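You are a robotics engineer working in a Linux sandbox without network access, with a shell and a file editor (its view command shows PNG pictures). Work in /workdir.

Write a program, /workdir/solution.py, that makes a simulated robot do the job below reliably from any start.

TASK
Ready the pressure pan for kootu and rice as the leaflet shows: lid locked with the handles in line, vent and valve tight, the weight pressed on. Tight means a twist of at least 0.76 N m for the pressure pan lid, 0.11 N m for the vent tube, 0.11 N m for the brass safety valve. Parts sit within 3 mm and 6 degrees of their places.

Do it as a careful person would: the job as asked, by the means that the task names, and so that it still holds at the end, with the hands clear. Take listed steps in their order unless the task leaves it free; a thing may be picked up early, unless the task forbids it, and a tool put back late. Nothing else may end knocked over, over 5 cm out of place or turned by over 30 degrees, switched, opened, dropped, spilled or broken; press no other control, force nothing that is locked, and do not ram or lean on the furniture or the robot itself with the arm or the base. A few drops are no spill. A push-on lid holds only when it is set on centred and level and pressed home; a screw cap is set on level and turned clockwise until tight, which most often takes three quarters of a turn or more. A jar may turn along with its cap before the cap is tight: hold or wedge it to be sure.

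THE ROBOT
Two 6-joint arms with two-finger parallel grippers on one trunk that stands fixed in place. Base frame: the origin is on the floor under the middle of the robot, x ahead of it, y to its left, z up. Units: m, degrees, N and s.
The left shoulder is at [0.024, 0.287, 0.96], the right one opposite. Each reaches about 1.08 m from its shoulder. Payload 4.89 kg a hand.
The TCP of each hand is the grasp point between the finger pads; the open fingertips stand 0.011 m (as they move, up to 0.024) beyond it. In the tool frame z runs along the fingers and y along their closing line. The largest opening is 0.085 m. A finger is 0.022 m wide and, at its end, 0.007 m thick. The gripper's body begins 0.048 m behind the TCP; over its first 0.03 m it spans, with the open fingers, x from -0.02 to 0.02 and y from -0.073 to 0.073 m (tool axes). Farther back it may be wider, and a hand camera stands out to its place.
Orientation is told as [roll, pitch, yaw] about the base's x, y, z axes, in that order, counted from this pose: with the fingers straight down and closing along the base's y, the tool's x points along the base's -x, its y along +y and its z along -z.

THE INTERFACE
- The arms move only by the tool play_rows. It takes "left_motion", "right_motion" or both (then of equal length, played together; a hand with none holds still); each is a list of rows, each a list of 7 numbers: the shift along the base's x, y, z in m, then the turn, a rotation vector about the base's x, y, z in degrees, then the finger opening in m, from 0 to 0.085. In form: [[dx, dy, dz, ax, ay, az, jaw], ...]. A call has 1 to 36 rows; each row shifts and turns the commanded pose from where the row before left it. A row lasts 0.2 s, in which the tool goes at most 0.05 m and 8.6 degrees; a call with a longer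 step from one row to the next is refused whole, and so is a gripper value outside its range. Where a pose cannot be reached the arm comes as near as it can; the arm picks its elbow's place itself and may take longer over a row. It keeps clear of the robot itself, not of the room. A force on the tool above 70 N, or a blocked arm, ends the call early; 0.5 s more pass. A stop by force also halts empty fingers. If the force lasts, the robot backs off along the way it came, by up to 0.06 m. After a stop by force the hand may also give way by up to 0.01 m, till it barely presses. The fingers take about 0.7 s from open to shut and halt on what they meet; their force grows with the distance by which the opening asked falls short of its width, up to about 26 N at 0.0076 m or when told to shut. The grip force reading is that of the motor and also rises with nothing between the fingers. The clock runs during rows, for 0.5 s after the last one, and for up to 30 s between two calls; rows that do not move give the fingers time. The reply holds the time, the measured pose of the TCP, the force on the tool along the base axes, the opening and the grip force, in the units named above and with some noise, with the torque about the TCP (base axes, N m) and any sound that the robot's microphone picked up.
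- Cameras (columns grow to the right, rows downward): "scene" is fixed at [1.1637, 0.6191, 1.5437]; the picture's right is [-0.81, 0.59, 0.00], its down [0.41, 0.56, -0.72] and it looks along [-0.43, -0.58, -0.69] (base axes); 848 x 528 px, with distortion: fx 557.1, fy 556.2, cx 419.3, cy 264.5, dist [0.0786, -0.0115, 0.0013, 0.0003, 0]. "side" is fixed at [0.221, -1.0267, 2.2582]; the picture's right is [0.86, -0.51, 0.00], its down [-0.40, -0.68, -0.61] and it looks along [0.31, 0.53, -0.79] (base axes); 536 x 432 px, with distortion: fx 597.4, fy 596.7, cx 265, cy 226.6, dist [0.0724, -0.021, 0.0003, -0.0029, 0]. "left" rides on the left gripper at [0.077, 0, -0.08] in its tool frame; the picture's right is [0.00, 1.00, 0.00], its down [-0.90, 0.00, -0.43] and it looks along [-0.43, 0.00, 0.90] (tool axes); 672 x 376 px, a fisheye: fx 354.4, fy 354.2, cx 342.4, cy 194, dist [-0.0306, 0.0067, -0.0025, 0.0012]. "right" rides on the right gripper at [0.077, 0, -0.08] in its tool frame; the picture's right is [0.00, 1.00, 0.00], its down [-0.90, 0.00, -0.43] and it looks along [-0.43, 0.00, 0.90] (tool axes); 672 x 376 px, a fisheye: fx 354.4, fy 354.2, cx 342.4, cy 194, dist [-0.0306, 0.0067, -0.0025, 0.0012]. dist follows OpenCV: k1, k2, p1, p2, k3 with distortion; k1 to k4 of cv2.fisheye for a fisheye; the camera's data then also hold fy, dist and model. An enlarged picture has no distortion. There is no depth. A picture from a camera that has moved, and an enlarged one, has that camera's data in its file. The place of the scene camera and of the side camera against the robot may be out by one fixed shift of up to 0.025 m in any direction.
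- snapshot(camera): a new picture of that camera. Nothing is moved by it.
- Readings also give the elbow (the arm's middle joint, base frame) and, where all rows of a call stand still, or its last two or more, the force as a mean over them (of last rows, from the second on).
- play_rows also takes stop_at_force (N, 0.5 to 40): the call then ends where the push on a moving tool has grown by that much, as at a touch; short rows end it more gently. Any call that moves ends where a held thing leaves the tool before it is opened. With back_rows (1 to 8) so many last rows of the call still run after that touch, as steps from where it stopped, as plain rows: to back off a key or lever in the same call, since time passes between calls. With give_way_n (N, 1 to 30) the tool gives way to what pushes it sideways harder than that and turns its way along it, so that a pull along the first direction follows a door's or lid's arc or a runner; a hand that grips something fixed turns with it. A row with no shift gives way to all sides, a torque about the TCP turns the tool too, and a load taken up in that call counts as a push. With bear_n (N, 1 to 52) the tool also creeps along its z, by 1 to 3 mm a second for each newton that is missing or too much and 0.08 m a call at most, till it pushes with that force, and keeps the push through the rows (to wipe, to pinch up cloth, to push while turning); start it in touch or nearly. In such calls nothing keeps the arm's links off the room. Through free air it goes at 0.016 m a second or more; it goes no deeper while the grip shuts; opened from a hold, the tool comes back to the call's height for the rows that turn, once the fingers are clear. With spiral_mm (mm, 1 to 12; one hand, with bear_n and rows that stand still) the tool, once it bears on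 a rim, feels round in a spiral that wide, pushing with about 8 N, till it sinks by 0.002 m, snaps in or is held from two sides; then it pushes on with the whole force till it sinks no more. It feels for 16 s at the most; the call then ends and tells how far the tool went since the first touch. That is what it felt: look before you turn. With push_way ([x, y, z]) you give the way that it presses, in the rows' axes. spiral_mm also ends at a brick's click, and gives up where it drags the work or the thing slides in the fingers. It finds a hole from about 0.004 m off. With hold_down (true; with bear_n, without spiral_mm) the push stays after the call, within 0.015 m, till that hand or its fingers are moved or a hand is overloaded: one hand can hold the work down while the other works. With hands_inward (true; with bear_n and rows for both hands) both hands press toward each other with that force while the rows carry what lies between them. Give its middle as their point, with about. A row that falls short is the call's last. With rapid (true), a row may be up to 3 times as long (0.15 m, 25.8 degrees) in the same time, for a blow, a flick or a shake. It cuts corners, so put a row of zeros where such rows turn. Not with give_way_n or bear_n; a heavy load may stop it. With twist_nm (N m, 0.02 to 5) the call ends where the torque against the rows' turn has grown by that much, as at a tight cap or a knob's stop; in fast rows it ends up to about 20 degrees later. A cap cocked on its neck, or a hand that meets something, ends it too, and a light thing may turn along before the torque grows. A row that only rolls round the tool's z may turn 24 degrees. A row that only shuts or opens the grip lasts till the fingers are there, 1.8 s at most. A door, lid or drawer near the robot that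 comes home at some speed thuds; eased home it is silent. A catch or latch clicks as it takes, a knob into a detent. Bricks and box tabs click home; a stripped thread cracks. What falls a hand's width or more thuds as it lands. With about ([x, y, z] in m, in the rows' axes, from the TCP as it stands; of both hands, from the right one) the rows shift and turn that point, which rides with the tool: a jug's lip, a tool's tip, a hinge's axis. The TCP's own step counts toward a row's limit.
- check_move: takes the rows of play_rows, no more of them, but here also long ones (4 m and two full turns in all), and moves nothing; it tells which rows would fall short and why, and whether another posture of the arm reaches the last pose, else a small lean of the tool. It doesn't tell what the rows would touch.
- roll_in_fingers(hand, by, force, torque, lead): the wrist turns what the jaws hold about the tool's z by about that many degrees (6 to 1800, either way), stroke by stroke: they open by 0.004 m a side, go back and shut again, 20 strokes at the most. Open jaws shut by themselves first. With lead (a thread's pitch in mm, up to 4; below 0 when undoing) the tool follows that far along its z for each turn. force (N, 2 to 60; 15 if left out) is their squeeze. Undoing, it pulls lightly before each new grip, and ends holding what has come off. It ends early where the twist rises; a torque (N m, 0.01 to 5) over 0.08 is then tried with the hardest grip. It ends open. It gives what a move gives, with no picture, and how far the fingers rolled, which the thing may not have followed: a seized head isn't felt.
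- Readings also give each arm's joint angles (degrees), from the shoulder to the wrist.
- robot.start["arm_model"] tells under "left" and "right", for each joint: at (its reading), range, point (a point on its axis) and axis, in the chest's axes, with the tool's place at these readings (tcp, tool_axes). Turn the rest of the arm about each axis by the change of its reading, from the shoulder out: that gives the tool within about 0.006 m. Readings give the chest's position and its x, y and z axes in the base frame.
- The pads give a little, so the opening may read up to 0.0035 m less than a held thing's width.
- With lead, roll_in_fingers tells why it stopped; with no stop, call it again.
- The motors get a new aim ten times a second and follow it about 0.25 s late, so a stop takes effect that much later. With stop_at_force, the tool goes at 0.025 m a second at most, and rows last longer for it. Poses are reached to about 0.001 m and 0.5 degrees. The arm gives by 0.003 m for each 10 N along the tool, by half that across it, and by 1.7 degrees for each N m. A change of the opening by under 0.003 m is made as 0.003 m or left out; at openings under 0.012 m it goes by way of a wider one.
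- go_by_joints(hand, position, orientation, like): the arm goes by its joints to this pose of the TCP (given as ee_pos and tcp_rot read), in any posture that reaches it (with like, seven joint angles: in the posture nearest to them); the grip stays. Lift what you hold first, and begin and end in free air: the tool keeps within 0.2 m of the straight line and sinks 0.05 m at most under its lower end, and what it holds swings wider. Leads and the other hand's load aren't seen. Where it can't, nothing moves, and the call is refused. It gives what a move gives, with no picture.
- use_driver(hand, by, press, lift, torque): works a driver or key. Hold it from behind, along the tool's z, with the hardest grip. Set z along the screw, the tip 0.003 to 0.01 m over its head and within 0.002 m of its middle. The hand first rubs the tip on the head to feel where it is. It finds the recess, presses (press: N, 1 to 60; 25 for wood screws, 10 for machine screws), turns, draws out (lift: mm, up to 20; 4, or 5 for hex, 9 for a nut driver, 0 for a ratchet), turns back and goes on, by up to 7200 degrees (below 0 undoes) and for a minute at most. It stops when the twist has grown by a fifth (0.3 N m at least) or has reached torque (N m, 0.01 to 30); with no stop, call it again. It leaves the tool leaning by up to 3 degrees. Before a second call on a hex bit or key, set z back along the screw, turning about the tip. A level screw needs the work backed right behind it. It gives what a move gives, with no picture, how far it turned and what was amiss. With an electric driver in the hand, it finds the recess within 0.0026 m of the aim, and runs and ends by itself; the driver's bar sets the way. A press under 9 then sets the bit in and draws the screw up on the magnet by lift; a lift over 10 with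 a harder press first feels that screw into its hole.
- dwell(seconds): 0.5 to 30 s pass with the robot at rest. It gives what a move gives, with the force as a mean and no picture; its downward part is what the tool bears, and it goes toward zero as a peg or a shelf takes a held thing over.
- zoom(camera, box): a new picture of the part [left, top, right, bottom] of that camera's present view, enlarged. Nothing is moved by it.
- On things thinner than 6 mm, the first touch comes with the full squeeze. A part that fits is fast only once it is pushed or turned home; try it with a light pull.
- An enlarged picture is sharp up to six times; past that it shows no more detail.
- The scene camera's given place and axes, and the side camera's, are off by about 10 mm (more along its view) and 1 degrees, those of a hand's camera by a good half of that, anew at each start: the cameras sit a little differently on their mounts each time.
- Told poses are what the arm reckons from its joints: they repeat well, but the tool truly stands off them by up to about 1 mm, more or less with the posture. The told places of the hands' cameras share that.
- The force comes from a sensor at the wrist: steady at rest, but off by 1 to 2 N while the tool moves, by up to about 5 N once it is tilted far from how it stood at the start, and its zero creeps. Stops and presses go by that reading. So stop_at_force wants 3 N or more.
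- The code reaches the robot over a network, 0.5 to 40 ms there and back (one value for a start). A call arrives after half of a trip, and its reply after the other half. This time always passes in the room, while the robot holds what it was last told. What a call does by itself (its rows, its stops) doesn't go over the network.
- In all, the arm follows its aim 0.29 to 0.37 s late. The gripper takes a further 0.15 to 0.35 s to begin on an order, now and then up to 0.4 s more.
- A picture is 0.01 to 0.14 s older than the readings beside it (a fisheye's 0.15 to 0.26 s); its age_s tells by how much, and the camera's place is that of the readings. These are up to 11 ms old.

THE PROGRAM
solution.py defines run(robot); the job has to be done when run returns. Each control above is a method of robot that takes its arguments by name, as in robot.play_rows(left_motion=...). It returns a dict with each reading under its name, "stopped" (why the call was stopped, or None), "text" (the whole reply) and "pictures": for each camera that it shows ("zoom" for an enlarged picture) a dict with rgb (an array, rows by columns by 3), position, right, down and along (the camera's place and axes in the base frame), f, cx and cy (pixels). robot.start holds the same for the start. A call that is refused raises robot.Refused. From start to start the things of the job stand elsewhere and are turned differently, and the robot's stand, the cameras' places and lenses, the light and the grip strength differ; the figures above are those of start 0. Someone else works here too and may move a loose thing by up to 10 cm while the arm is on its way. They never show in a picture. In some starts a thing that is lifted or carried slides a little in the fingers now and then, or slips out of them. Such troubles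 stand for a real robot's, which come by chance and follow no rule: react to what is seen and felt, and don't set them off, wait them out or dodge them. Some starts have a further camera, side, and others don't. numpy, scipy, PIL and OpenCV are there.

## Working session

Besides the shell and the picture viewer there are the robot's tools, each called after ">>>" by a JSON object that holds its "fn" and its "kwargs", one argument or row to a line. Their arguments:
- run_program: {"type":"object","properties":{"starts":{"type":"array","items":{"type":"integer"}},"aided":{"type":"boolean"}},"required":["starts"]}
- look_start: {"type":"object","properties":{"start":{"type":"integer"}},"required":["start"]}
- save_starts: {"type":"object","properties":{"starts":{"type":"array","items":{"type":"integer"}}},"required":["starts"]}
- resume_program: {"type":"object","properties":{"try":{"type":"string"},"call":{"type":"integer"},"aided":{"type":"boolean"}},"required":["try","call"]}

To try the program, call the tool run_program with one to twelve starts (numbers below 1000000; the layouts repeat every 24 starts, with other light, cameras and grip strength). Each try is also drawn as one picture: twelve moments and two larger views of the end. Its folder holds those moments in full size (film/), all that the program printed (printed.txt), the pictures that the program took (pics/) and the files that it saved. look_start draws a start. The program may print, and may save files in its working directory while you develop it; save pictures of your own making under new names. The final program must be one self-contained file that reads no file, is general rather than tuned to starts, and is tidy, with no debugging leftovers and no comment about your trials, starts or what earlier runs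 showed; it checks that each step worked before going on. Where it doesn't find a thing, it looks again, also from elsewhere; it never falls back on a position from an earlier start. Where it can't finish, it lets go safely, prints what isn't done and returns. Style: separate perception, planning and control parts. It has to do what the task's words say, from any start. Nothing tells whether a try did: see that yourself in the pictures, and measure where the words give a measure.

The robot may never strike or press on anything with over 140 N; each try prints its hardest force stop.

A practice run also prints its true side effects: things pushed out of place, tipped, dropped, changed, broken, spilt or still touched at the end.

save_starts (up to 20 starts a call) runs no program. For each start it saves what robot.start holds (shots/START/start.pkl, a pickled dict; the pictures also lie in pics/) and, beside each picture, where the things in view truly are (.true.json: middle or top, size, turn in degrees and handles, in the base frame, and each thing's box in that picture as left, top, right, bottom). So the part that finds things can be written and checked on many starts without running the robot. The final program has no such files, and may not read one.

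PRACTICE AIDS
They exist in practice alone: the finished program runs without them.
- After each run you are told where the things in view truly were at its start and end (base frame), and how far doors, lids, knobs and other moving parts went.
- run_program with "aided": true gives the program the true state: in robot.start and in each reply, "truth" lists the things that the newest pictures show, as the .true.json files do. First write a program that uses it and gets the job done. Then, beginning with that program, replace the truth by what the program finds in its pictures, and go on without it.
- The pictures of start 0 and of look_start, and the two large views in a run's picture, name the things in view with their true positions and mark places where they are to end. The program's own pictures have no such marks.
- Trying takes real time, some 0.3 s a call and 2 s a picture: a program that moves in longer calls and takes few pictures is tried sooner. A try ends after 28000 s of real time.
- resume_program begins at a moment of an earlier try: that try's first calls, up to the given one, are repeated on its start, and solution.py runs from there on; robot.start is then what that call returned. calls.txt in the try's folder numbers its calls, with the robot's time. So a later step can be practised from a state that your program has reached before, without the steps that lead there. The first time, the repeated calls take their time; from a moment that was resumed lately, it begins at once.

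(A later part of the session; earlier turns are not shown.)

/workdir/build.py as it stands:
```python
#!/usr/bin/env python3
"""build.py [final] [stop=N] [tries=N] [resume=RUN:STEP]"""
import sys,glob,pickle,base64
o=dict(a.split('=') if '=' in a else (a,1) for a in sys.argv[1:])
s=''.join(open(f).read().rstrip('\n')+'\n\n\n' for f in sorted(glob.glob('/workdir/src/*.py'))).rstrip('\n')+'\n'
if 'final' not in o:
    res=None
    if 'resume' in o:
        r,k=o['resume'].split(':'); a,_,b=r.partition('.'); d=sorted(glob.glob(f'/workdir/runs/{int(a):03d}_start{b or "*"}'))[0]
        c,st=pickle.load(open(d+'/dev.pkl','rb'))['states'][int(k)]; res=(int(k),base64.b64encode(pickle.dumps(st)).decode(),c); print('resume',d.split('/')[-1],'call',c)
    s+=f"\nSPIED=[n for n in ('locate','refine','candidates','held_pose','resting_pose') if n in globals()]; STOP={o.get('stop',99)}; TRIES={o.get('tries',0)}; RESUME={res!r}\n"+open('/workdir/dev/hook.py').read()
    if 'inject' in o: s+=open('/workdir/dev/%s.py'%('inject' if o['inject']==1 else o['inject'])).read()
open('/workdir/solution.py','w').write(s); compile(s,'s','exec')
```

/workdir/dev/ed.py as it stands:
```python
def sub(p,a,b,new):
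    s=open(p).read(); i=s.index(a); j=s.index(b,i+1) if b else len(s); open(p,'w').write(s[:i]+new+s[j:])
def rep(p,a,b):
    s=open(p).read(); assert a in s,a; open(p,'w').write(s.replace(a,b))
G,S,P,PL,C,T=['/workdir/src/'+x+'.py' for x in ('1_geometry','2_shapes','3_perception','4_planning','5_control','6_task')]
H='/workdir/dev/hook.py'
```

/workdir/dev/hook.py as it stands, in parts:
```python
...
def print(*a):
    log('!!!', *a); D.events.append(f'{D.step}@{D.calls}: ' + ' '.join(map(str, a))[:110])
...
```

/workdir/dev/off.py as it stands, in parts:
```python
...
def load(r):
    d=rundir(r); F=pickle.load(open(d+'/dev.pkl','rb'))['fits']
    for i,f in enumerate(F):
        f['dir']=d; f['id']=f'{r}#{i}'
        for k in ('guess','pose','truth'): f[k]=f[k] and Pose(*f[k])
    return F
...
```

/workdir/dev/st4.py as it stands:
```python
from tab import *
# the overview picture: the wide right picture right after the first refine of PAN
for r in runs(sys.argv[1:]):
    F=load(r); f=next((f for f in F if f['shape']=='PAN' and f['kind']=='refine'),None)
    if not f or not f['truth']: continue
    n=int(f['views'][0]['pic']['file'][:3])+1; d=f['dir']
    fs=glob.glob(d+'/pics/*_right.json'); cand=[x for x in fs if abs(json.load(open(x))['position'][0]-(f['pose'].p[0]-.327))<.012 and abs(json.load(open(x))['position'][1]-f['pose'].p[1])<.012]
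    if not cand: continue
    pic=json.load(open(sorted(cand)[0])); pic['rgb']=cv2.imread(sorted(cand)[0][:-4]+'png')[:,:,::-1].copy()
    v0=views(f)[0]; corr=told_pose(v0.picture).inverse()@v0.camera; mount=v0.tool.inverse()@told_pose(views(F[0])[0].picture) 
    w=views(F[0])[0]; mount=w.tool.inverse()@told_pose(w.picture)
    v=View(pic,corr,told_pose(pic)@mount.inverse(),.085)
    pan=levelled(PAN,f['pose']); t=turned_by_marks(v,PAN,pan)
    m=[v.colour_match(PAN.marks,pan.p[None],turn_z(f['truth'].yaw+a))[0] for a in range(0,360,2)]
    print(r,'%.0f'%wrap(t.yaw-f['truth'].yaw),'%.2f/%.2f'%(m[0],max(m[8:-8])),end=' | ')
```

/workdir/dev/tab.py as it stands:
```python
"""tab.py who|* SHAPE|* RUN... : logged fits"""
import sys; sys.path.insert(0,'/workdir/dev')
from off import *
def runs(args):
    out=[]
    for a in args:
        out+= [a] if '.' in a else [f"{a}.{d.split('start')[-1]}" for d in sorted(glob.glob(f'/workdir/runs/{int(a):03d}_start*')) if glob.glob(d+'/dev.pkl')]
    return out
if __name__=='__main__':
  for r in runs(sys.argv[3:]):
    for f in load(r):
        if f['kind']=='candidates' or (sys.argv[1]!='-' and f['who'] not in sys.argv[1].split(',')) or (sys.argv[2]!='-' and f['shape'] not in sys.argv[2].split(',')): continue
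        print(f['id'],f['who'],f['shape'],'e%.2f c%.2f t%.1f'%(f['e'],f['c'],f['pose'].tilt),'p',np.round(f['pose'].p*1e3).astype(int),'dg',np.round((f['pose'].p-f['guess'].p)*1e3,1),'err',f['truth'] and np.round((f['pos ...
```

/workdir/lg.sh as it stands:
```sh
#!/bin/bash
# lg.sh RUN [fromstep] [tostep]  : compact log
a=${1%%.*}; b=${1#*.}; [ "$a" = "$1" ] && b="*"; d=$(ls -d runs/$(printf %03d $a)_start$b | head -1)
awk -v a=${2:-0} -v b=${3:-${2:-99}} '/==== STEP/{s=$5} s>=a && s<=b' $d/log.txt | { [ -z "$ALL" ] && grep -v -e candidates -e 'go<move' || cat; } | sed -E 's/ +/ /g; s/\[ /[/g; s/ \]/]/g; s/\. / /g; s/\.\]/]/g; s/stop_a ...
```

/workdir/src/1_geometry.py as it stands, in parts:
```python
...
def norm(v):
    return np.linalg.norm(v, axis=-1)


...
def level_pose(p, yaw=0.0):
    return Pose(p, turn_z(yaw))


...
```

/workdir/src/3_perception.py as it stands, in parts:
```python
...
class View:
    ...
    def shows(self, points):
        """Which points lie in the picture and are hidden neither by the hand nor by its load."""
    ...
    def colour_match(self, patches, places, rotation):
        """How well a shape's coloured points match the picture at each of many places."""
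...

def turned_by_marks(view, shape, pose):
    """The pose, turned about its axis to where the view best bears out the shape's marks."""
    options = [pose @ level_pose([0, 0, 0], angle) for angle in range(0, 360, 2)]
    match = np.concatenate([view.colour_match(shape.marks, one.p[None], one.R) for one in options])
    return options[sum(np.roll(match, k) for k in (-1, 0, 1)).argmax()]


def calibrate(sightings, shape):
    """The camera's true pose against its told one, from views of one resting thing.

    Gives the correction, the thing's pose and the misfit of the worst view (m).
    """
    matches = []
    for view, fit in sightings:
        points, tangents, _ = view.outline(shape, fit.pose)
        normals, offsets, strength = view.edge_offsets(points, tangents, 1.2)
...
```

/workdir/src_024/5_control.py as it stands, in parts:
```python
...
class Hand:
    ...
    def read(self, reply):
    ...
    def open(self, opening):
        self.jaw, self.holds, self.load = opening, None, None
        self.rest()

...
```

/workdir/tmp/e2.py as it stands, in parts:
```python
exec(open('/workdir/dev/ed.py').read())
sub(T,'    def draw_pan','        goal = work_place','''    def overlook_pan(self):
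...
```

```bash
cd /workdir && cat > tmp/e3.py <<'E'
exec(open('/workdir/dev/ed.py').read())
sub(P,'def turned_by_marks','def calibrate','''def turned_by_marks(view, shape, pose):
    """The pose, turned about its axis to where the view shows the shape's marks, if it does."""
    options = [pose @ level_pose([0, 0, 0], angle) for angle in range(0, 360, 2)]
    points = np.vstack([points for _, points in shape.marks])
    match = np.array([view.colour_match(shape.marks, one.p[None], one.R)[0] * view.shows(one @ points).mean()
                      for one in options])
    return options[sum(np.roll(match, k) for k in (-1, 0, 1)).argmax()] if match.max() > 0.6 else pose


''')
E
python3 tmp/e3.py && python3 dev/st4.py 25 && ./build.py
```

```text
25.102 0 0.98/0.50 | 25.103 -0 0.98/0.50 | 25.104 -0 0.98/0.50 | 25.105 -1 0.98/0.50 | 25.106 -1 0.98/0.67 | 25.107 -0 0.96/0.50 | 25.109 -1 0.98/0.50 | 25.110 -1 0.98/0.55 | 25.111 -1 0.98/0.50 | 25.112 -0 0.98/0.50 | 25.69 -1 0.98/0.50 | 25.70 -0 0.88/0.50 | 
```

>>> {"fn": "run_program", "kwargs": {
  "starts": [102,120,121,122,123,124,125,132,137,138,139,143],
  "aided": true
}}

```text
start 102: the program ran to its end; ended at 759 s after 302 calls; force stops 0; side effects: none; picture: runs/026_start102/film.png
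truly, at the start (base frame, m): pressure pan middle [0.798, 0.04, 0.796], turned -176.0 degrees; lifting trivet middle [0.718, -0.182, 0.794], turned -92.0 degrees; rice pan middle [0.701, -0.38, 0.766], turned -92.0 degrees; cabbage pan middle [0.89, -0.206, 0.766], turned -92.0 degrees; flat pan cover middle [0.874, -0.386, 0.755], turned -92.0 degrees; red washer middle [0.687, 0.505, 0.754], turned -90.0 degrees; black washer middle [0.687, 0.365, 0.754], turned -90.0 degrees; pressure pan lid middle [0.847, 0.366, 0.769], turned -90.0 degrees; vent tube middle [0.687, 0.435, 0.765], turned -90.0 degrees; brass safety valve middle [0.687, 0.295, 0.752], turned -90.0 degrees; small whistle weight middle [0.687, 0.225, 0.767], turned -90.0 degrees; teal tray middle [0.792, -0.283, 0.746], turned -92.0 degrees; teal tray middle [0.797, 0.365, 0.748], turned -90.0 degrees
truly, at the end (base frame, m): pressure pan middle [0.796, 0.043, 0.796], turned -177.0 degrees; lifting trivet middle [0.863, 0.046, 0.795], turned -177.0 degrees; rice pan middle [0.863, 0.046, 0.774], turned -88.0 degrees; cabbage pan middle [0.862, 0.047, 0.813], turned -90.0 degrees; flat pan cover middle [0.862, 0.047, 0.841], turned -90.0 degrees; red washer middle [0.863, 0.047, 0.884], turned -80.0 degrees; black washer middle [0.912, 0.049, 0.883], turned -37.0 degrees; pressure pan lid middle [0.798, 0.043, 0.87], turned -177.0 degrees; vent tube middle [0.862, 0.047, 0.906], turned -34.0 degrees; brass safety valve middle [0.912, 0.049, 0.892], turned -95.0 degrees; small whistle weight middle [0.862, 0.047, 0.928], turned -34.0 degrees
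9@187: The lid is locked with 1.40 N m, 2.1 degrees off the line.
11@232: The vent tube is down on its washer and holds 0.18 N m.
13@274: The safety valve is down on its washer and holds 0.18 N m.
15@302: The pressure pan is ready. | calls 302 pics 78 1831s

start 120: the program ran to its end; ended at 825 s after 319 calls; force stops 0; side effects: none; picture: runs/026_start120/film.png
truly, at the start (base frame, m): pressure pan middle [0.854, -0.048, 0.796], turned -177.0 degrees; lifting trivet middle [0.768, -0.277, 0.794], turned -92.0 degrees; rice pan middle [0.753, -0.475, 0.766], turned -92.0 degrees; cabbage pan middle [0.94, -0.3, 0.766], turned -92.0 degrees; flat pan cover middle [0.926, -0.48, 0.755], turned -92.0 degrees; red washer middle [0.739, 0.417, 0.754], turned -91.0 degrees; black washer middle [0.737, 0.277, 0.754], turned -91.0 degrees; pressure pan lid middle [0.897, 0.275, 0.769], turned -91.0 degrees; vent tube middle [0.738, 0.347, 0.765], turned -91.0 degrees; brass safety valve middle [0.735, 0.207, 0.752], turned -91.0 degrees; small whistle weight middle [0.734, 0.137, 0.767], turned -91.0 degrees; teal tray middle [0.843, -0.377, 0.746], turned -92.0 degrees
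truly, at the end (base frame, m): pressure pan middle [0.851, -0.043, 0.796], turned -177.0 degrees; lifting trivet middle [0.918, -0.04, 0.795], turned -178.0 degrees; rice pan middle [0.918, -0.04, 0.774], turned -89.0 degrees; cabbage pan middle [0.918, -0.039, 0.813], turned -89.0 degrees; flat pan cover middle [0.918, -0.039, 0.841], turned -89.0 degrees; red washer middle [0.917, -0.041, 0.884], turned 9.0 degrees; black washer middle [0.967, -0.038, 0.883], turned -36.0 degrees; pressure pan lid middle [0.853, -0.043, 0.87], turned -178.0 degrees; vent tube middle [0.918, -0.04, 0.906], turned -35.0 degrees; brass safety valve middle [0.967, -0.038, 0.892], turned 1.0 degrees; small whistle weight middle [0.918, -0.04, 0.928], turned 40.0 degrees
9@211: The lid is locked with 1.49 N m, 0.9 degrees off the line.
11@251: The vent tube is down on its washer and holds 0.18 N m.
13@291: The safety valve is down on its washer and holds 0.18 N m.
15@319: The pressure pan is ready. | calls 319 pics 86 1910s

start 121: the program ran to its end; ended at 945 s after 374 calls; force stops 0; side effects: none; picture: runs/026_start121/film.png
truly, at the start (base frame, m): pressure pan middle [0.862, -0.05, 0.796], turned -180.0 degrees; lifting trivet middle [0.766, -0.283, 0.794], turned -90.0 degrees; rice pan middle [0.758, -0.481, 0.766], turned -90.0 degrees; cabbage pan middle [0.939, -0.299, 0.766], turned -90.0 degrees; flat pan cover middle [0.931, -0.479, 0.755], turned -90.0 degrees; red washer middle [0.737, 0.405, 0.754], turned -90.0 degrees; black washer middle [0.737, 0.265, 0.754], turned -90.0 degrees; pressure pan lid middle [0.897, 0.266, 0.769], turned -90.0 degrees; vent tube middle [0.737, 0.335, 0.765], turned -90.0 degrees; brass safety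 valve middle [0.737, 0.195, 0.752], turned -90.0 degrees; small whistle weight middle [0.737, 0.125, 0.767], turned -90.0 degrees; teal tray middle [0.845, -0.38, 0.746], turned -90.0 degrees
truly, at the end (base frame, m): pressure pan middle [0.855, -0.048, 0.796], turned 179.0 degrees; lifting trivet middle [0.922, -0.048, 0.795], turned -1.0 degrees; cabbage pan middle [0.923, -0.047, 0.813], turned -90.0 degrees; flat pan cover middle [0.923, -0.047, 0.841], turned -91.0 degrees; red washer middle [0.923, -0.048, 0.884], turned -80.0 degrees; black washer middle [0.972, -0.049, 0.883], turned -44.0 degrees; pressure pan lid middle [0.857, -0.048, 0.87], turned 179.0 degrees; vent tube middle [0.922, -0.048, 0.906], turned -27.0 degrees; brass safety valve middle [0.972, -0.049, 0.892], turned -87.0 degrees; small whistle weight middle [0.922, -0.048, 0.928], turned 40.0 degrees
9@214: The lid is locked with 1.46 N m, 1.5 degrees off the line.
11@258: The vent tube is down on its washer and holds 0.18 N m.
12@294: Trouble: the black washer does not go on.
13@346: The safety valve is down on its washer and holds 0.18 N m.
15@374: The pressure pan is ready. | calls 374 pics 94 2430s

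start 122: the program ran to its end; ended at 801 s after 317 calls; force stops 0; side effects: none; picture: runs/026_start122/film.png
truly, at the start (base frame, m): pressure pan middle [0.85, -0.104, 0.796], turned 179.0 degrees; lifting trivet middle [0.763, -0.316, 0.794], turned -90.0 degrees; rice pan middle [0.753, -0.514, 0.766], turned -90.0 degrees; cabbage pan middle [0.936, -0.333, 0.766], turned -90.0 degrees; flat pan cover middle [0.926, -0.513, 0.755], turned -90.0 degrees; red washer middle [0.745, 0.365, 0.754], turned -92.0 degrees; black washer middle [0.741, 0.225, 0.754], turned -92.0 degrees; pressure pan lid middle [0.901, 0.221, 0.769], turned -92.0 degrees; vent tube middle [0.743, 0.295, 0.765], turned -92.0 degrees; brass safety valve middle [0.739, 0.155, 0.752], turned -92.0 degrees; small whistle weight middle [0.737, 0.085, 0.767], turned -92.0 degrees; teal tray middle [0.841, -0.414, 0.746], turned -90.0 degrees; teal tray middle [0.851, 0.222, 0.748], turned -92.0 degrees
truly, at the end (base frame, m): pressure pan middle [0.849, -0.099, 0.796], turned 178.0 degrees; lifting trivet middle [0.917, -0.101, 0.795], turned -2.0 degrees; rice pan middle [0.917, -0.101, 0.774], turned -92.0 degrees; cabbage pan middle [0.917, -0.102, 0.813], turned -91.0 degrees; flat pan cover middle [0.917, -0.101, 0.841], turned -92.0 degrees; red washer middle [0.916, -0.102, 0.884], turned -82.0 degrees; black washer middle [0.966, -0.105, 0.883], turned -37.0 degrees; pressure pan lid middle [0.851, -0.097, 0.87], turned 176.0 degrees; vent tube middle [0.916, -0.101, 0.906], turned -42.0 degrees; brass safety valve middle [0.965, -0.105, 0.892], turned -88.0 degrees; small whistle weight middle [0.916, -0.101, 0.928], turned 40.0 degrees
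9@199: The lid is locked with 1.44 N m, -1.3 degrees off the line.
11@243: The vent tube is down on its washer and holds 0.18 N m.
13@287: The safety valve is down on its washer and holds 0.18 N m.
15@317: The pressure pan is ready. | calls 317 pics 79 1950s

start 123: the program ran to its end; ended at 769 s after 302 calls; force stops 0; side effects: none; picture: runs/026_start123/film.png
truly, at the start (base frame, m): pressure pan middle [0.862, 0.0, 0.796], turned -180.0 degrees; lifting trivet middle [0.769, -0.217, 0.794], turned -90.0 degrees; rice pan middle [0.759, -0.415, 0.766], turned -90.0 degrees; cabbage pan middle [0.942, -0.235, 0.766], turned -90.0 degrees; flat pan cover middle [0.932, -0.415, 0.755], turned -90.0 degrees; red washer middle [0.734, 0.458, 0.754], turned -88.0 degrees; black washer middle [0.74, 0.318, 0.754], turned -88.0 degrees; pressure pan lid middle [0.899, 0.325, 0.769], turned -88.0 degrees; vent tube middle [0.737, 0.388, 0.765], turned -88.0 degrees; brass safety valve middle [0.742, 0.248, 0.752], turned -88.0 degrees; small whistle weight middle [0.745, 0.178, 0.767], turned -88.0 degrees; teal tray middle [0.847, -0.315, 0.746], turned -90.0 degrees
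truly, at the end (base frame, m): pressure pan middle [0.853, 0.005, 0.796], turned 179.0 degrees; lifting trivet middle [0.921, 0.003, 0.795], turned -1.0 degrees; rice pan middle [0.92, 0.003, 0.774], turned -93.0 degrees; cabbage pan middle [0.92, 0.004, 0.813], turned -92.0 degrees; flat pan cover middle [0.92, 0.004, 0.841], turned -95.0 degrees; red washer middle [0.92, 0.003, 0.884], turned 30.0 degrees; black washer middle [0.97, 0.002, 0.883], turned -31.0 degrees; pressure pan lid middle [0.855, 0.005, 0.87], turned 179.0 degrees; vent tube middle [0.92, 0.003, 0.906], turned -33.0 degrees; brass safety valve middle [0.97, 0.002, 0.892], turned 7.0 degrees; small whistle weight middle [0.92, 0.003, 0.928], turned 28.0 degrees
9@192: The lid is locked with 1.43 N m, 1.1 degrees off the line.
11@233: The vent tube is down on its washer and holds 0.18 N m.
13@277: The safety valve is down on its washer and holds 0.18 N m.
15@302: The pressure pan is ready. | calls 302 pics 80 1917s

start 124: the program ran to its end; ended at 767 s after 296 calls; force stops 0; side effects: none; picture: runs/026_start124/film.png
truly, at the start (base frame, m): pressure pan middle [0.808, -0.113, 0.796], turned 180.0 degrees; lifting trivet middle [0.726, -0.324, 0.794], turned -91.0 degrees; rice pan middle [0.713, -0.522, 0.766], turned -91.0 degrees; cabbage pan middle [0.898, -0.344, 0.766], turned -91.0 degrees; flat pan cover middle [0.886, -0.524, 0.755], turned -91.0 degrees; red washer middle [0.69, 0.35, 0.754], turned -90.0 degrees; black washer middle [0.69, 0.21, 0.754], turned -90.0 degrees; pressure pan lid middle [0.85, 0.21, 0.769], turned -90.0 degrees; vent tube middle [0.69, 0.28, 0.765], turned -90.0 degrees; brass safety valve middle [0.69, 0.14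, 0.752], turned -90.0 degrees; small whistle weight middle [0.689, 0.07, 0.767], turned -90.0 degrees; teal tray middle [0.802, -0.423, 0.746], turned -91.0 degrees; teal tray middle [0.8, 0.21, 0.748], turned -90.0 degrees
truly, at the end (base frame, m): pressure pan middle [0.806, -0.109, 0.796], turned 179.0 degrees; lifting trivet middle [0.873, -0.111, 0.795], turned 178.0 degrees; rice pan middle [0.874, -0.111, 0.774], turned -92.0 degrees; cabbage pan middle [0.874, -0.111, 0.813], turned -92.0 degrees; flat pan cover middle [0.873, -0.11, 0.841], turned -93.0 degrees; red washer middle [0.873, -0.11, 0.884], turned 10.0 degrees; black washer middle [0.923, -0.114, 0.883], turned -35.0 degrees; pressure pan lid middle [0.809, -0.107, 0.87], turned 177.0 degrees; vent tube middle [0.873, -0.111, 0.906], turned -36.0 degrees; brass safety valve middle [0.923, -0.114, 0.892], turned -89.0 degrees; small whistle weight middle [0.873, -0.111, 0.928], turned 40.0 degrees
9@189: The lid is locked with 1.41 N m, -0.8 degrees off the line.
11@228: The vent tube is down on its washer and holds 0.18 N m.
13@271: The safety valve is down on its washer and holds 0.18 N m.
15@296: The pressure pan is ready. | calls 296 pics 77 1882s

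start 125: the program ran to its end; ended at 884 s after 359 calls; force stops 0; side effects: none; picture: runs/026_start125/film.png
truly, at the start (base frame, m): pressure pan middle [0.751, -0.006, 0.796], turned 179.0 degrees; lifting trivet middle [0.653, -0.215, 0.794], turned -90.0 degrees; rice pan middle [0.643, -0.413, 0.766], turned -90.0 degrees; cabbage pan middle [0.826, -0.233, 0.766], turned -90.0 degrees; flat pan cover middle [0.816, -0.413, 0.755], turned -90.0 degrees; red washer middle [0.637, 0.455, 0.754], turned -90.0 degrees; black washer middle [0.637, 0.315, 0.754], turned -90.0 degrees; pressure pan lid middle [0.797, 0.316, 0.769], turned -90.0 degrees; vent tube middle [0.637, 0.385, 0.765], turned -90.0 degrees; brass safety valve middle [0.637, 0.245, 0.752], turned -90.0 degrees; small whistle weight middle [0.637, 0.175, 0.767], turned -90.0 degrees; teal tray middle [0.747, 0.315, 0.748], turned -90.0 degrees; teal tray middle [0.731, -0.313, 0.746], turned -90.0 degrees
truly, at the end (base frame, m): pressure pan middle [0.746, -0.003, 0.796], turned 178.0 degrees; lifting trivet middle [0.812, -0.004, 0.795], turned -2.0 degrees; rice pan middle [0.812, -0.003, 0.774], turned -92.0 degrees; cabbage pan middle [0.812, -0.002, 0.813], turned -92.0 degrees; flat pan cover middle [0.812, -0.002, 0.841], turned -92.0 degrees; red washer middle [0.812, -0.005, 0.884], turned -105.0 degrees; black washer middle [0.862, -0.005, 0.883], turned -36.0 degrees; pressure pan lid middle [0.748, -0.003, 0.87], turned 178.0 degrees; vent tube middle [0.812, -0.005, 0.906], turned -31.0 degrees; brass safety valve middle [0.862, -0.006, 0.892], turned -84.0 degrees; small whistle weight middle [0.812, -0.005, 0.928], turned -30.0 degrees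; teal tray middle [0.731, -0.313, 0.746], turned -90.0 degrees; teal tray middle [0.747, 0.315, 0.748], turned -90.0 degrees
0@17: Trouble: the views of the trivet do not agree.
1@41: Trouble: the pan is no longer where it was seen.
7@180: Trouble: the pan is no longer where it was seen.
9@243: The lid is locked with 1.49 N m, 0.8 degrees off the line.
11@286: The vent tube is down on its washer and holds 0.18 N m.
13@332: The safety valve is down on its washer and holds 0.18 N m.
15@359: The pressure pan is ready. | calls 359 pics 96 2005s

start 132: the program ran to its end; ended at 789 s after 309 calls; force stops 0; side effects: none; picture: runs/026_start132/film.png
truly, at the start (base frame, m): pressure pan middle [0.806, 0.11, 0.796], turned 179.0 degrees; lifting trivet middle [0.707, -0.133, 0.794], turned -90.0 degrees; rice pan middle [0.698, -0.331, 0.766], turned -90.0 degrees; cabbage pan middle [0.88, -0.15, 0.766], turned -90.0 degrees; flat pan cover middle [0.871, -0.33, 0.755], turned -90.0 degrees; red washer middle [0.688, 0.564, 0.754], turned -91.0 degrees; black washer middle [0.686, 0.424, 0.754], turned -91.0 degrees; pressure pan lid middle [0.846, 0.422, 0.769], turned -91.0 degrees; vent tube middle [0.687, 0.494, 0.765], turned -91.0 degrees; brass safety valve middle [0.685, 0.354, 0.752], turned -91.0 degrees; small whistle weight middle [0.684, 0.284, 0.767], turned -91.0 degrees; teal tray middle [0.796, 0.422, 0.748], turned -91.0 degrees; teal tray middle [0.786, -0.231, 0.746], turned -90.0 degrees
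truly, at the end (base frame, m): pressure pan middle [0.806, 0.11, 0.796], turned 178.0 degrees; lifting trivet middle [0.872, 0.105, 0.795], turned 177.0 degrees; rice pan middle [0.872, 0.106, 0.774], turned -93.0 degrees; cabbage pan middle [0.872, 0.106, 0.813], turned -92.0 degrees; flat pan cover middle [0.872, 0.106, 0.841], turned -93.0 degrees; red washer middle [0.872, 0.107, 0.884], turned 31.0 degrees; black washer middle [0.922, 0.105, 0.883], turned -56.0 degrees; pressure pan lid middle [0.808, 0.109, 0.87], turned 178.0 degrees; vent tube middle [0.872, 0.107, 0.906], turned -44.0 degrees; brass safety valve middle [0.922, 0.105, 0.892], turned -97.0 degrees; small whistle weight middle [0.872, 0.107, 0.928], turned -37.0 degrees
9@203: The lid is locked with 1.38 N m, 1.1 degrees off the line.
11@243: The vent tube is down on its washer and holds 0.18 N m.
13@283: The safety valve is down on its washer and holds 0.18 N m.
15@309: The pressure pan is ready. | calls 309 pics 82 1819s

start 137: the program ran to its end; ended at 767 s after 298 calls; force stops 0; side effects: none; picture: runs/026_start137/film.png
truly, at the start (base frame, m): pressure pan middle [0.799, 0.044, 0.796], turned -177.0 degrees; lifting trivet middle [0.714, -0.189, 0.794], turned -87.0 degrees; rice pan middle [0.715, -0.387, 0.766], turned -87.0 degrees; cabbage pan middle [0.888, -0.198, 0.766], turned -87.0 degrees; flat pan cover middle [0.887, -0.378, 0.755], turned -87.0 degrees; red washer middle [0.688, 0.502, 0.754], turned -88.0 degrees; black washer middle [0.693, 0.362, 0.754], turned -88.0 degrees; pressure pan lid middle [0.853, 0.368, 0.769], turned -88.0 degrees; vent tube middle [0.691, 0.432, 0.765], turned -88.0 degrees; brass safety valve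 middle [0.695, 0.292, 0.752], turned -88.0 degrees; small whistle weight middle [0.698, 0.222, 0.767], turned -88.0 degrees; teal tray middle [0.797, -0.283, 0.746], turned -87.0 degrees
truly, at the end (base frame, m): pressure pan middle [0.792, 0.047, 0.796], turned -178.0 degrees; lifting trivet middle [0.859, 0.049, 0.795], turned 1.0 degrees; rice pan middle [0.861, 0.048, 0.774], turned -86.0 degrees; cabbage pan middle [0.858, 0.047, 0.814], turned -86.0 degrees; flat pan cover middle [0.859, 0.048, 0.844], turned -89.0 degrees; red washer middle [0.858, 0.049, 0.884], turned 11.0 degrees; black washer middle [0.909, 0.05, 0.883], turned -16.0 degrees; pressure pan lid middle [0.794, 0.047, 0.87], turned -178.0 degrees; vent tube middle [0.858, 0.049, 0.906], turned -37.0 degrees; brass safety valve middle [0.908, 0.05, 0.892], turned 7.0 degrees; small whistle weight middle [0.858, 0.049, 0.928], turned -33.0 degrees
9@187: The lid is locked with 1.49 N m, 0.6 degrees off the line.
11@228: The vent tube is down on its washer and holds 0.18 N m.
13@271: The safety valve is down on its washer and holds 0.18 N m.
15@298: The pressure pan is ready. | calls 298 pics 77 1875s

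start 138: the program ran to its end; ended at 835 s after 330 calls; force stops 0; side effects: none; picture: runs/026_start138/film.png
truly, at the start (base frame, m): pressure pan middle [0.759, -0.017, 0.796], turned 178.0 degrees; lifting trivet middle [0.653, -0.233, 0.794], turned -89.0 degrees; rice pan middle [0.647, -0.431, 0.766], turned -89.0 degrees; cabbage pan middle [0.827, -0.248, 0.766], turned -89.0 degrees; flat pan cover middle [0.82, -0.428, 0.755], turned -89.0 degrees; red washer middle [0.638, 0.446, 0.754], turned -90.0 degrees; black washer middle [0.638, 0.306, 0.754], turned -90.0 degrees; pressure pan lid middle [0.798, 0.306, 0.769], turned -90.0 degrees; vent tube middle [0.638, 0.376, 0.765], turned -90.0 degrees; brass safety valve middle [0.638, 0.236, 0.752], turned -90.0 degrees; small whistle weight middle [0.638, 0.166, 0.767], turned -90.0 degrees; teal tray middle [0.733, -0.33, 0.746], turned -89.0 degrees
truly, at the end (base frame, m): pressure pan middle [0.753, -0.013, 0.796], turned 178.0 degrees; lifting trivet middle [0.821, -0.016, 0.795], turned -2.0 degrees; rice pan middle [0.82, -0.016, 0.774], turned -92.0 degrees; cabbage pan middle [0.821, -0.015, 0.813], turned -89.0 degrees; flat pan cover middle [0.822, -0.015, 0.841], turned -91.0 degrees; red washer middle [0.82, -0.016, 0.884], turned -55.0 degrees; black washer middle [0.869, -0.018, 0.883], turned -35.0 degrees; pressure pan lid middle [0.755, -0.013, 0.87], turned 178.0 degrees; vent tube middle [0.82, -0.016, 0.906], turned -34.0 degrees; brass safety valve middle [0.87, -0.018, 0.892], turned -87.0 degrees; small whistle weight middle [0.82, -0.016, 0.928], turned -35.0 degrees; teal tray middle [0.733, -0.33, 0.746], turned -89.0 degrees; teal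 tray middle [0.748, 0.306, 0.748], turned -90.0 degrees
5@106: Trouble: the cover slipped out of the fingers.
9@217: The lid is locked with 1.44 N m, 1.1 degrees off the line.
11@260: The vent tube is down on its washer and holds 0.18 N m.
13@302: The safety valve is down on its washer and holds 0.18 N m.
15@330: The pressure pan is ready. | calls 330 pics 86 1986s

start 139: the program ran to its end; ended at 859 s after 345 calls; force stops 0; side effects: none; picture: runs/026_start139/film.png
truly, at the start (base frame, m): pressure pan middle [0.797, 0.007, 0.796], turned 176.0 degrees; lifting trivet middle [0.713, -0.223, 0.794], turned -89.0 degrees; rice pan middle [0.706, -0.421, 0.766], turned -89.0 degrees; cabbage pan middle [0.886, -0.238, 0.766], turned -89.0 degrees; flat pan cover middle [0.879, -0.419, 0.755], turned -89.0 degrees; red washer middle [0.676, 0.466, 0.754], turned -87.0 degrees; black washer middle [0.683, 0.326, 0.754], turned -87.0 degrees; pressure pan lid middle [0.842, 0.334, 0.769], turned -87.0 degrees; vent tube middle [0.679, 0.396, 0.765], turned -87.0 degrees; brass safety valve middle [0.686, 0.256, 0.752], turned -87.0 degrees; small whistle weight middle [0.689, 0.186, 0.767], turned -87.0 degrees
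truly, at the end (base frame, m): pressure pan middle [0.792, 0.011, 0.796], turned 175.0 degrees; lifting trivet middle [0.86, 0.005, 0.795], turned -5.0 degrees; rice pan middle [0.86, 0.006, 0.774], turned -95.0 degrees; cabbage pan middle [0.859, 0.008, 0.813], turned -94.0 degrees; flat pan cover middle [0.86, 0.006, 0.841], turned -95.0 degrees; red washer middle [0.859, 0.005, 0.884], turned -78.0 degrees; black washer middle [0.908, 0.0, 0.883], turned -31.0 degrees; pressure pan lid middle [0.794, 0.01, 0.87], turned 175.0 degrees; vent tube middle [0.858, 0.004, 0.906], turned -44.0 degrees; brass safety valve middle [0.908, 0.0, 0.892], turned -87.0 degrees; small whistle weight middle [0.858, 0.004, 0.928], turned -32.0 degrees
8@155: Trouble: the lid slipped out of the fingers.
9@232: The lid is locked with 1.40 N m, 1.5 degrees off the line.
11@275: The vent tube is down on its washer and holds 0.18 N m.
13@318: The safety valve is down on its washer and holds 0.18 N m.
15@345: The pressure pan is ready. | calls 345 pics 79 2063s

start 143: the program ran to its end; ended at 801 s after 316 calls; force stops 0; side effects: none; picture: runs/026_start143/film.png
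truly, at the start (base frame, m): pressure pan middle [0.862, 0.05, 0.796], turned -180.0 degrees; lifting trivet middle [0.774, -0.172, 0.794], turned -89.0 degrees; rice pan middle [0.766, -0.37, 0.766], turned -89.0 degrees; cabbage pan middle [0.947, -0.188, 0.766], turned -89.0 degrees; flat pan cover middle [0.939, -0.368, 0.755], turned -89.0 degrees; red washer middle [0.734, 0.497, 0.754], turned -88.0 degrees; black washer middle [0.738, 0.357, 0.754], turned -88.0 degrees; pressure pan lid middle [0.898, 0.362, 0.769], turned -88.0 degrees; vent tube middle [0.736, 0.427, 0.765], turned -88.0 degrees; brass safety valve middle [0.74, 0.287, 0.752], turned -88.0 degrees; small whistle weight middle [0.742, 0.217, 0.767], turned -88.0 degrees; teal tray middle [0.853, -0.269, 0.746], turned -89.0 degrees; teal tray middle [0.848, 0.36, 0.748], turned -88.0 degrees
truly, at the end (base frame, m): pressure pan middle [0.856, 0.052, 0.796], turned 179.0 degrees; lifting trivet middle [0.924, 0.051, 0.795], turned -1.0 degrees; rice pan middle [0.924, 0.052, 0.774], turned -90.0 degrees; cabbage pan middle [0.924, 0.052, 0.813], turned -77.0 degrees; flat pan cover middle [0.924, 0.052, 0.843], turned -91.0 degrees; red washer middle [0.923, 0.052, 0.884], turned 11.0 degrees; black washer middle [0.972, 0.051, 0.883], turned -32.0 degrees; pressure pan lid middle [0.858, 0.052, 0.87], turned 179.0 degrees; vent tube middle [0.922, 0.051, 0.906], turned -27.0 degrees; brass safety valve middle [0.972, 0.051, 0.892], turned 7.0 degrees; small whistle weight middle [0.922, 0.051, 0.928], turned 10.0 degrees
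9@199: The lid is locked with 1.34 N m, 1.2 degrees off the line.
11@242: The vent tube is down on its washer and holds 0.18 N m.
13@286: The safety valve is down on its washer and holds 0.18 N m.
15@316: The pressure pan is ready. | calls 316 pics 80 1910s
```

```bash
cd /workdir && ./lg.sh 26.137 3 5 | grep -v -e 'PAN 0' -e 'grasp' -e 'go<rise' -e 'refine' | cut -c1-215; for r in 137 143; do echo; grep -o -e '^\[[0-9]* ' -e 'COVER\[[^]]*\] y[-0-9]* t[0-9]*' runs/026_start$r/log.txt | grep -B1 COVER | grep -v '^--' | tr -d '\n' | sed -E 's/ +/ /g; s/COVER//g; s/\. / /g' | cut -c1-900; done
```

```text
[51 112s] ==== STEP 3 the rice pan on the trivet
[53 119s] #32 resting_pose RICE 019_zoom [714.3 -387 743.9] y0.0 t0.0 e0.91 c0.93 dg [-0.7 -1.7 -0.1] err [-0.7 -0 -0.1] 0.0 0.3s
[55 122s] #34 locate RICE 020_right [714 -387.8 743.4] y-0.0 t0.0 e0.85 c0.93 dg [-0.4 -0.6 -0.3] err [-1 -0.8 -0.6] -0.0 0.1s
[60 134s] #35 held_pose RICE 021_right [809.9 44.7 867.7] y1.5 t2.7 e0.73 c0.93 dg [-0.3 -2 -2.7] err [-0.1 -0.3 -0.3] -0.0 0.1s
[61 136s] R go<lower_into_pan [812.8 -10.4 945.5] [-10 -0.1 0.9] w4.1 F [-0.3 0.2 -3.5] => RICE[811 46 878] y-85 t12
[62 141s] R lower_to<lower_into_pan {sf: 5} [813.8 -10.6 842.8] [-9.9 -0.1 0.8] w4.1 F [0.2 -0.1 -3.3] => RICE[813 45 775] y-85 t12
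[63 143s] R lower_to<lower_into_pan {sf: 3} [813.7 -10.4 833.9] [-9.9 -0.1 0.8] w4.1 F [0.1 0.4 -3.4] => RICE[812 46 766] y-85 t12
[64 144s] R open<leave [813 -9.5 833.8] [-10.2 0.3 0.8] w12.9 F [0.3 0.2 -0.8] => TRIVET[812 46 745] y2 t0 RICE[812 45 752] y-87 t0
[65 147s] R go<back_out_of_pan [813.5 -9.9 890] [-10.2 0.3 0.8] w12.9 F [0.3 0.1 -0.1] 
[66 148s] R go<back_out_of_pan [812.8 -9.5 900.2] [0.1 -0.2 0.8] w12.9 F [0.5 0.5 -0.7] 
[70 156s] #39 locate RICE 023_zoom [812 45.6 751.8] y1.3 t0.0 e0.94 c0.93 dg [0.2 -0.9 -0.2] err [-0 0.6 -0.2] 0.0 0.3s
[70 156s] ==== STEP 4 the cabbage pan on the rice pan
[72 162s] #41 resting_pose CABBAGE 024_zoom [887.8 -198 743.8] y-0.0 t0.0 e0.93 c0.80 dg [1.4 0.4 -0.2] err [-0.2 0 -0.2] 0.0 0.2s
[74 165s] #43 locate CABBAGE 025_right [888.1 -198 743.3] y0.0 t0.2 e0.75 c0.78 dg [0.1 0 -0.2] err [0.1 -0 -0.7] 0.0 0.1s
[79 176s] #44 held_pose CABBAGE 026_right [812.9 40.1 851.1] y1.3 t7.5 e0.61 c0.62 dg [0.7 -5.8 -19.2] err [1.9 -0.9 -4.9] -0.0 2.2s
[80 179s] R go<set_down [811.6 -13.3 925.6] [0 -0.2 0.8] w4.4 F [-0.2 0 -3.3] => CABBAGE[810 46 856] y-82 t11
[81 182s] R lower_to<set_down {sf: 6.5} [812.2 -13.6 881.7] [-0.1 -0.2 0.8] w4.4 F [1.2 0 -2.9] => CABBAGE[810 46 812] y-82 t11
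[82 185s] R lower_to<set_down {sf: 5.5} [811.8 -13.5 868.5] [0 -0.2 0.7] w4.1 F [0.7 -1.3 -2] => RICE[812 46 752] y-87 t0 CABBAGE[810 46 800] y-82 t9
[83 186s] R open<leave [811.7 -13 868.1] [0 -0.2 0.7] w12.9 F [0.4 0 -1.1] => RICE[814 46 752] y-86 t0 CABBAGE[811 43 793] y-83 t6
[84 188s] R go<back_out_of_pan [812 -13.1 890.1] [0 -0.2 0.7] w12.9 F [0.3 0.1 -0.4] 
[85 190s] R go<back_out_of_pan [811.7 -13.2 899.9] [0 -0.2 0.7] w12.9 F [0.3 0.4 -0.4] 
[89 197s] #48 locate CABBAGE 028_zoom [811.3 43.9 791.9] y1.3 t0.0 e0.97 c0.69 dg [-0.8 -2 0.9] err [0.3 0.9 -1.1] 0.0 0.9s
[89 197s] ==== STEP 5 the cover on the cabbage pan
[91 204s] #50 resting_pose COVER 029_zoom [887.9 -378.1 743.9] y0.0 t0.0 e0.98 c0.92 dg [-1.7 -0.4 -0.1] err [0.9 -0.1 -0.1] 0.0 0.3s
[93 206s] #52 locate COVER 030_right [887.3 -378.5 744.2] y-0.0 t0.1 e0.98 c0.91 dg [-0.5 -0.4 0.4] err [0.3 -0.5 0.2] -0.0 0.1s
[98 217s] #53 held_pose COVER 031_right [810.9 44.6 870] y1.4 t0.2 e0.90 c0.91 dg [-0.5 0 0.1] err [-0.1 -0.4 -0] -0.0 0.1s
[99 218s] R go<set_down [811.7 45.3 905.4] [-0.1 0 1.3] w18.1 F [0.4 0.3 -0.8] => COVER[812 45 870] y-86 t0
[100 221s] R lower_to<set_down {sf: 5.0} [811.8 45.1 874.8] [-0.1 0 1.3] w18.1 F [0.4 0.5 -0.2] => COVER[812 45 839] y-86 t0
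[101 223s] R lower_to<set_down {sf: 4.0} [811.9 45.2 868] [-0.5 -0.1 1.3] w18.1 F [0.7 1.4 0.9] {stopped: touch} => COVER[812 45 832.5] y-85 t5
[102 224s] R open<leave [811.8 45 868] [0.2 -0.3 1.3] w30.0 F [0.2 0.7 0.2] 
[103 226s] R go<back_out_of_pan [811.7 45.2 889.9] [0.2 -0.3 1.3] w30.0 F [0.4 0.2 -0.5] 
[104 228s] R go<back_out_of_pan [811 44.6 900] [-0.1 0.1 1.3] w30.0 F [0 0.4 -0.6] 
[108 235s] #57 locate COVER 033_zoom [810.1 44 831.4] y1.3 t0.0 e0.78 c0.92 dg [-1.4 -1.3 1.4] err [-1.9 -1 -1.1] 0.0 0.4s

[95 [ 887 -379 744.] y-87 t0[96 [ 887 -379 768.] y-87 t0[97 [811 45 870.] y-86 t0[99 [812 45 870.] y-86 t0[100 [812 45 839.] y-86 t0[101 [812 45 832.5] y-85 t5[135 [812 45 832.5] y-86 t5[145 [811 45 832.5] y-86 t5[149 [812 45 832.5] y-86 t5[150 [811 45 832.5] y-86 t5[215 [811 45 832.5] y-87 t5[223 [810 45 832.5] y-87 t5[242 [810 45 832.5] y-88 t5[250 [809 45 832.5] y-88 t5[266 [808 45 832.5] y-88 t5[267 [808 45 832.5] y-89 t5[278 [808 46 832.5] y-89 t5[294 [859 48 832.5] y-89 t5

[107 [ 939 -368 744.] y-89 t0[108 [ 940 -368 769.] y-89 t0[109 [814 51 869.] y-90 t0[111 [814 50 869.] y-90 t0[112 [813 52 837.] y-90 t0[113 [814 51 831.5] y-90 t1[147 [814 51 831.5] y-91 t1[152 [814 52 831.5] y-91 t1[161 [814 51 831.5] y-91 t1[174 [813 51 831.5] y-91 t1[194 [813 52 831.5] y-91 t1[225 [812 52 831.5] y-91 t1[234 [812 51 831.5] y-91 t1[237 [811 51 831.5] y-91 t1[273 [810 51 831.5] y-91 t1[281 [809 51 831.5] y-91 t1[310 [808 51 831.5] y-91 t1[311 [922 52 831.5] y-91 t1[312 [924 52 831.5] y-91 t1
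```

```bash
cd /workdir && ./lg.sh 26.143 4 5 | grep -v -e 'PAN 0' -e 'grasp' -e 'go<rise' -e 'refine' -e back_out -e resting | cut -c1-215; python3 - <<'E'
import sys; sys.path.insert(0,'/workdir/dev')
from tab import *
L=[]
for r in runs(['20','21','24','25','26']):
    for f in load(r):
        if f['kind']=='held_pose' and f['shape'] in('RICE','CABBAGE'): L.append((round(norm(f['pose'].p-f['guess'].p)*1e3,1),round(f['pose'].tilt,1),f['id']))
print(len(L),' '.join('%s/%s'%x[:2] for x in sorted(L)[-30:]))
E
```

```text
[82 189s] ==== STEP 4 the cabbage pan on the rice pan
[86 197s] #49 locate CABBAGE 028_right [946.1 -189.6 745.6] y-15.0 t0.3 e0.74 c0.78 dg [-1 -1.3 1.1] err [-0.9 -1.6 1.6] -0.0 0.1s
[91 207s] #50 held_pose CABBAGE 029_right [815.4 47.6 868.4] y-0.9 t2.3 e0.79 c0.67 dg [1.7 -2.3 -2.2] err [0.4 -1.4 0.4] -0.0 0.2s
[92 209s] R go<set_down [811.7 -13.1 925.1] [0 -0.1 -0.8] w2.9 F [-0.2 -0.5 -2.8] => CABBAGE[814 50 867] y-77 t2
[93 212s] R lower_to<set_down {sf: 6.5} [810.6 -13.5 859.7] [0 -0.1 -0.8] w2.9 F [0.1 0 -2.5] => CABBAGE[813 50 802] y-77 t2
[94 215s] R lower_to<set_down {sf: 5.5} [811.2 -12.4 846.7] [0.1 -0.2 -0.9] w2.9 F [0.4 -0.7 -1.6] {stopped: touch} => RICE[813 51 752] y-90 t0 CABBAGE[814 52 791] y-77 t0
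[95 217s] R open<leave [811.2 -12.2 847] [0.1 -0.2 -0.8] w12.8 F [0.3 -0.3 0.1] 
[101 228s] #54 locate CABBAGE 031_zoom [814 51.2 791.3] y-1.0 t0.0 e0.99 c0.76 dg [0.5 1.6 0.3] err [0 -0.8 0.3] -0.0 0.3s
[101 228s] ==== STEP 5 the cover on the cabbage pan
[105 236s] #58 locate COVER 033_right [939.7 -368.6 745] y0.0 t0.3 e0.99 c0.92 dg [-0.2 -0.1 0.2] err [0.7 -0.6 1] 0.0 0.1s
[110 248s] #59 held_pose COVER 034_right [813.9 50 870.7] y-1.0 t0.4 e0.80 c0.91 dg [-0.4 -0.4 0.1] err [-0.1 -1 1.7] -0.0 0.1s
[111 249s] R go<set_down [814.1 50.4 905.5] [-0.5 0.2 -0.8] w18.0 F [-0.3 -0.6 -0.6] => COVER[814 50 869] y-90 t0
[112 251s] R lower_to<set_down {sf: 5.0} [813.3 51.6 873.6] [-0.5 0.2 -0.8] w18.0 F [0.5 -0.2 -0.7] => COVER[813 52 837] y-90 t0
[113 254s] R lower_to<set_down {sf: 4.0} [814.1 51.5 867.7] [-0.5 0.1 -0.8] w18.0 F [-0.3 0 0] {stopped: touch} => COVER[814 51 831.5] y-90 t1
[114 255s] R open<leave [814.1 51.5 867.7] [-0.5 0.1 -0.8] w30.1 F [0.3 0 0.3] 
[120 265s] #63 locate COVER 036_zoom [814.6 51 831.2] y-1.0 t0.1 e0.90 c0.92 dg [0.9 0.4 1.2] err [0.6 -0 -0.3] 0.0 1.1s
88 3.0/1.4 3.0/1.7 3.0/2.1 3.1/1.0 3.1/2.0 3.1/2.7 3.2/0.9 3.2/1.2 3.2/1.4 3.3/0.9 3.3/1.3 3.3/1.6 3.4/0.9 3.4/1.7 3.4/2.7 3.4/2.9 3.6/2.5 3.7/2.3 3.7/2.6 4.4/2.3 4.8/2.4 4.8/2.6 5.6/0.2 6.8/3.8 7.1/4.4 7.5/5.4 11.1/1.8 15.4/6.4 17.3/8.0 20.1/7.5
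```

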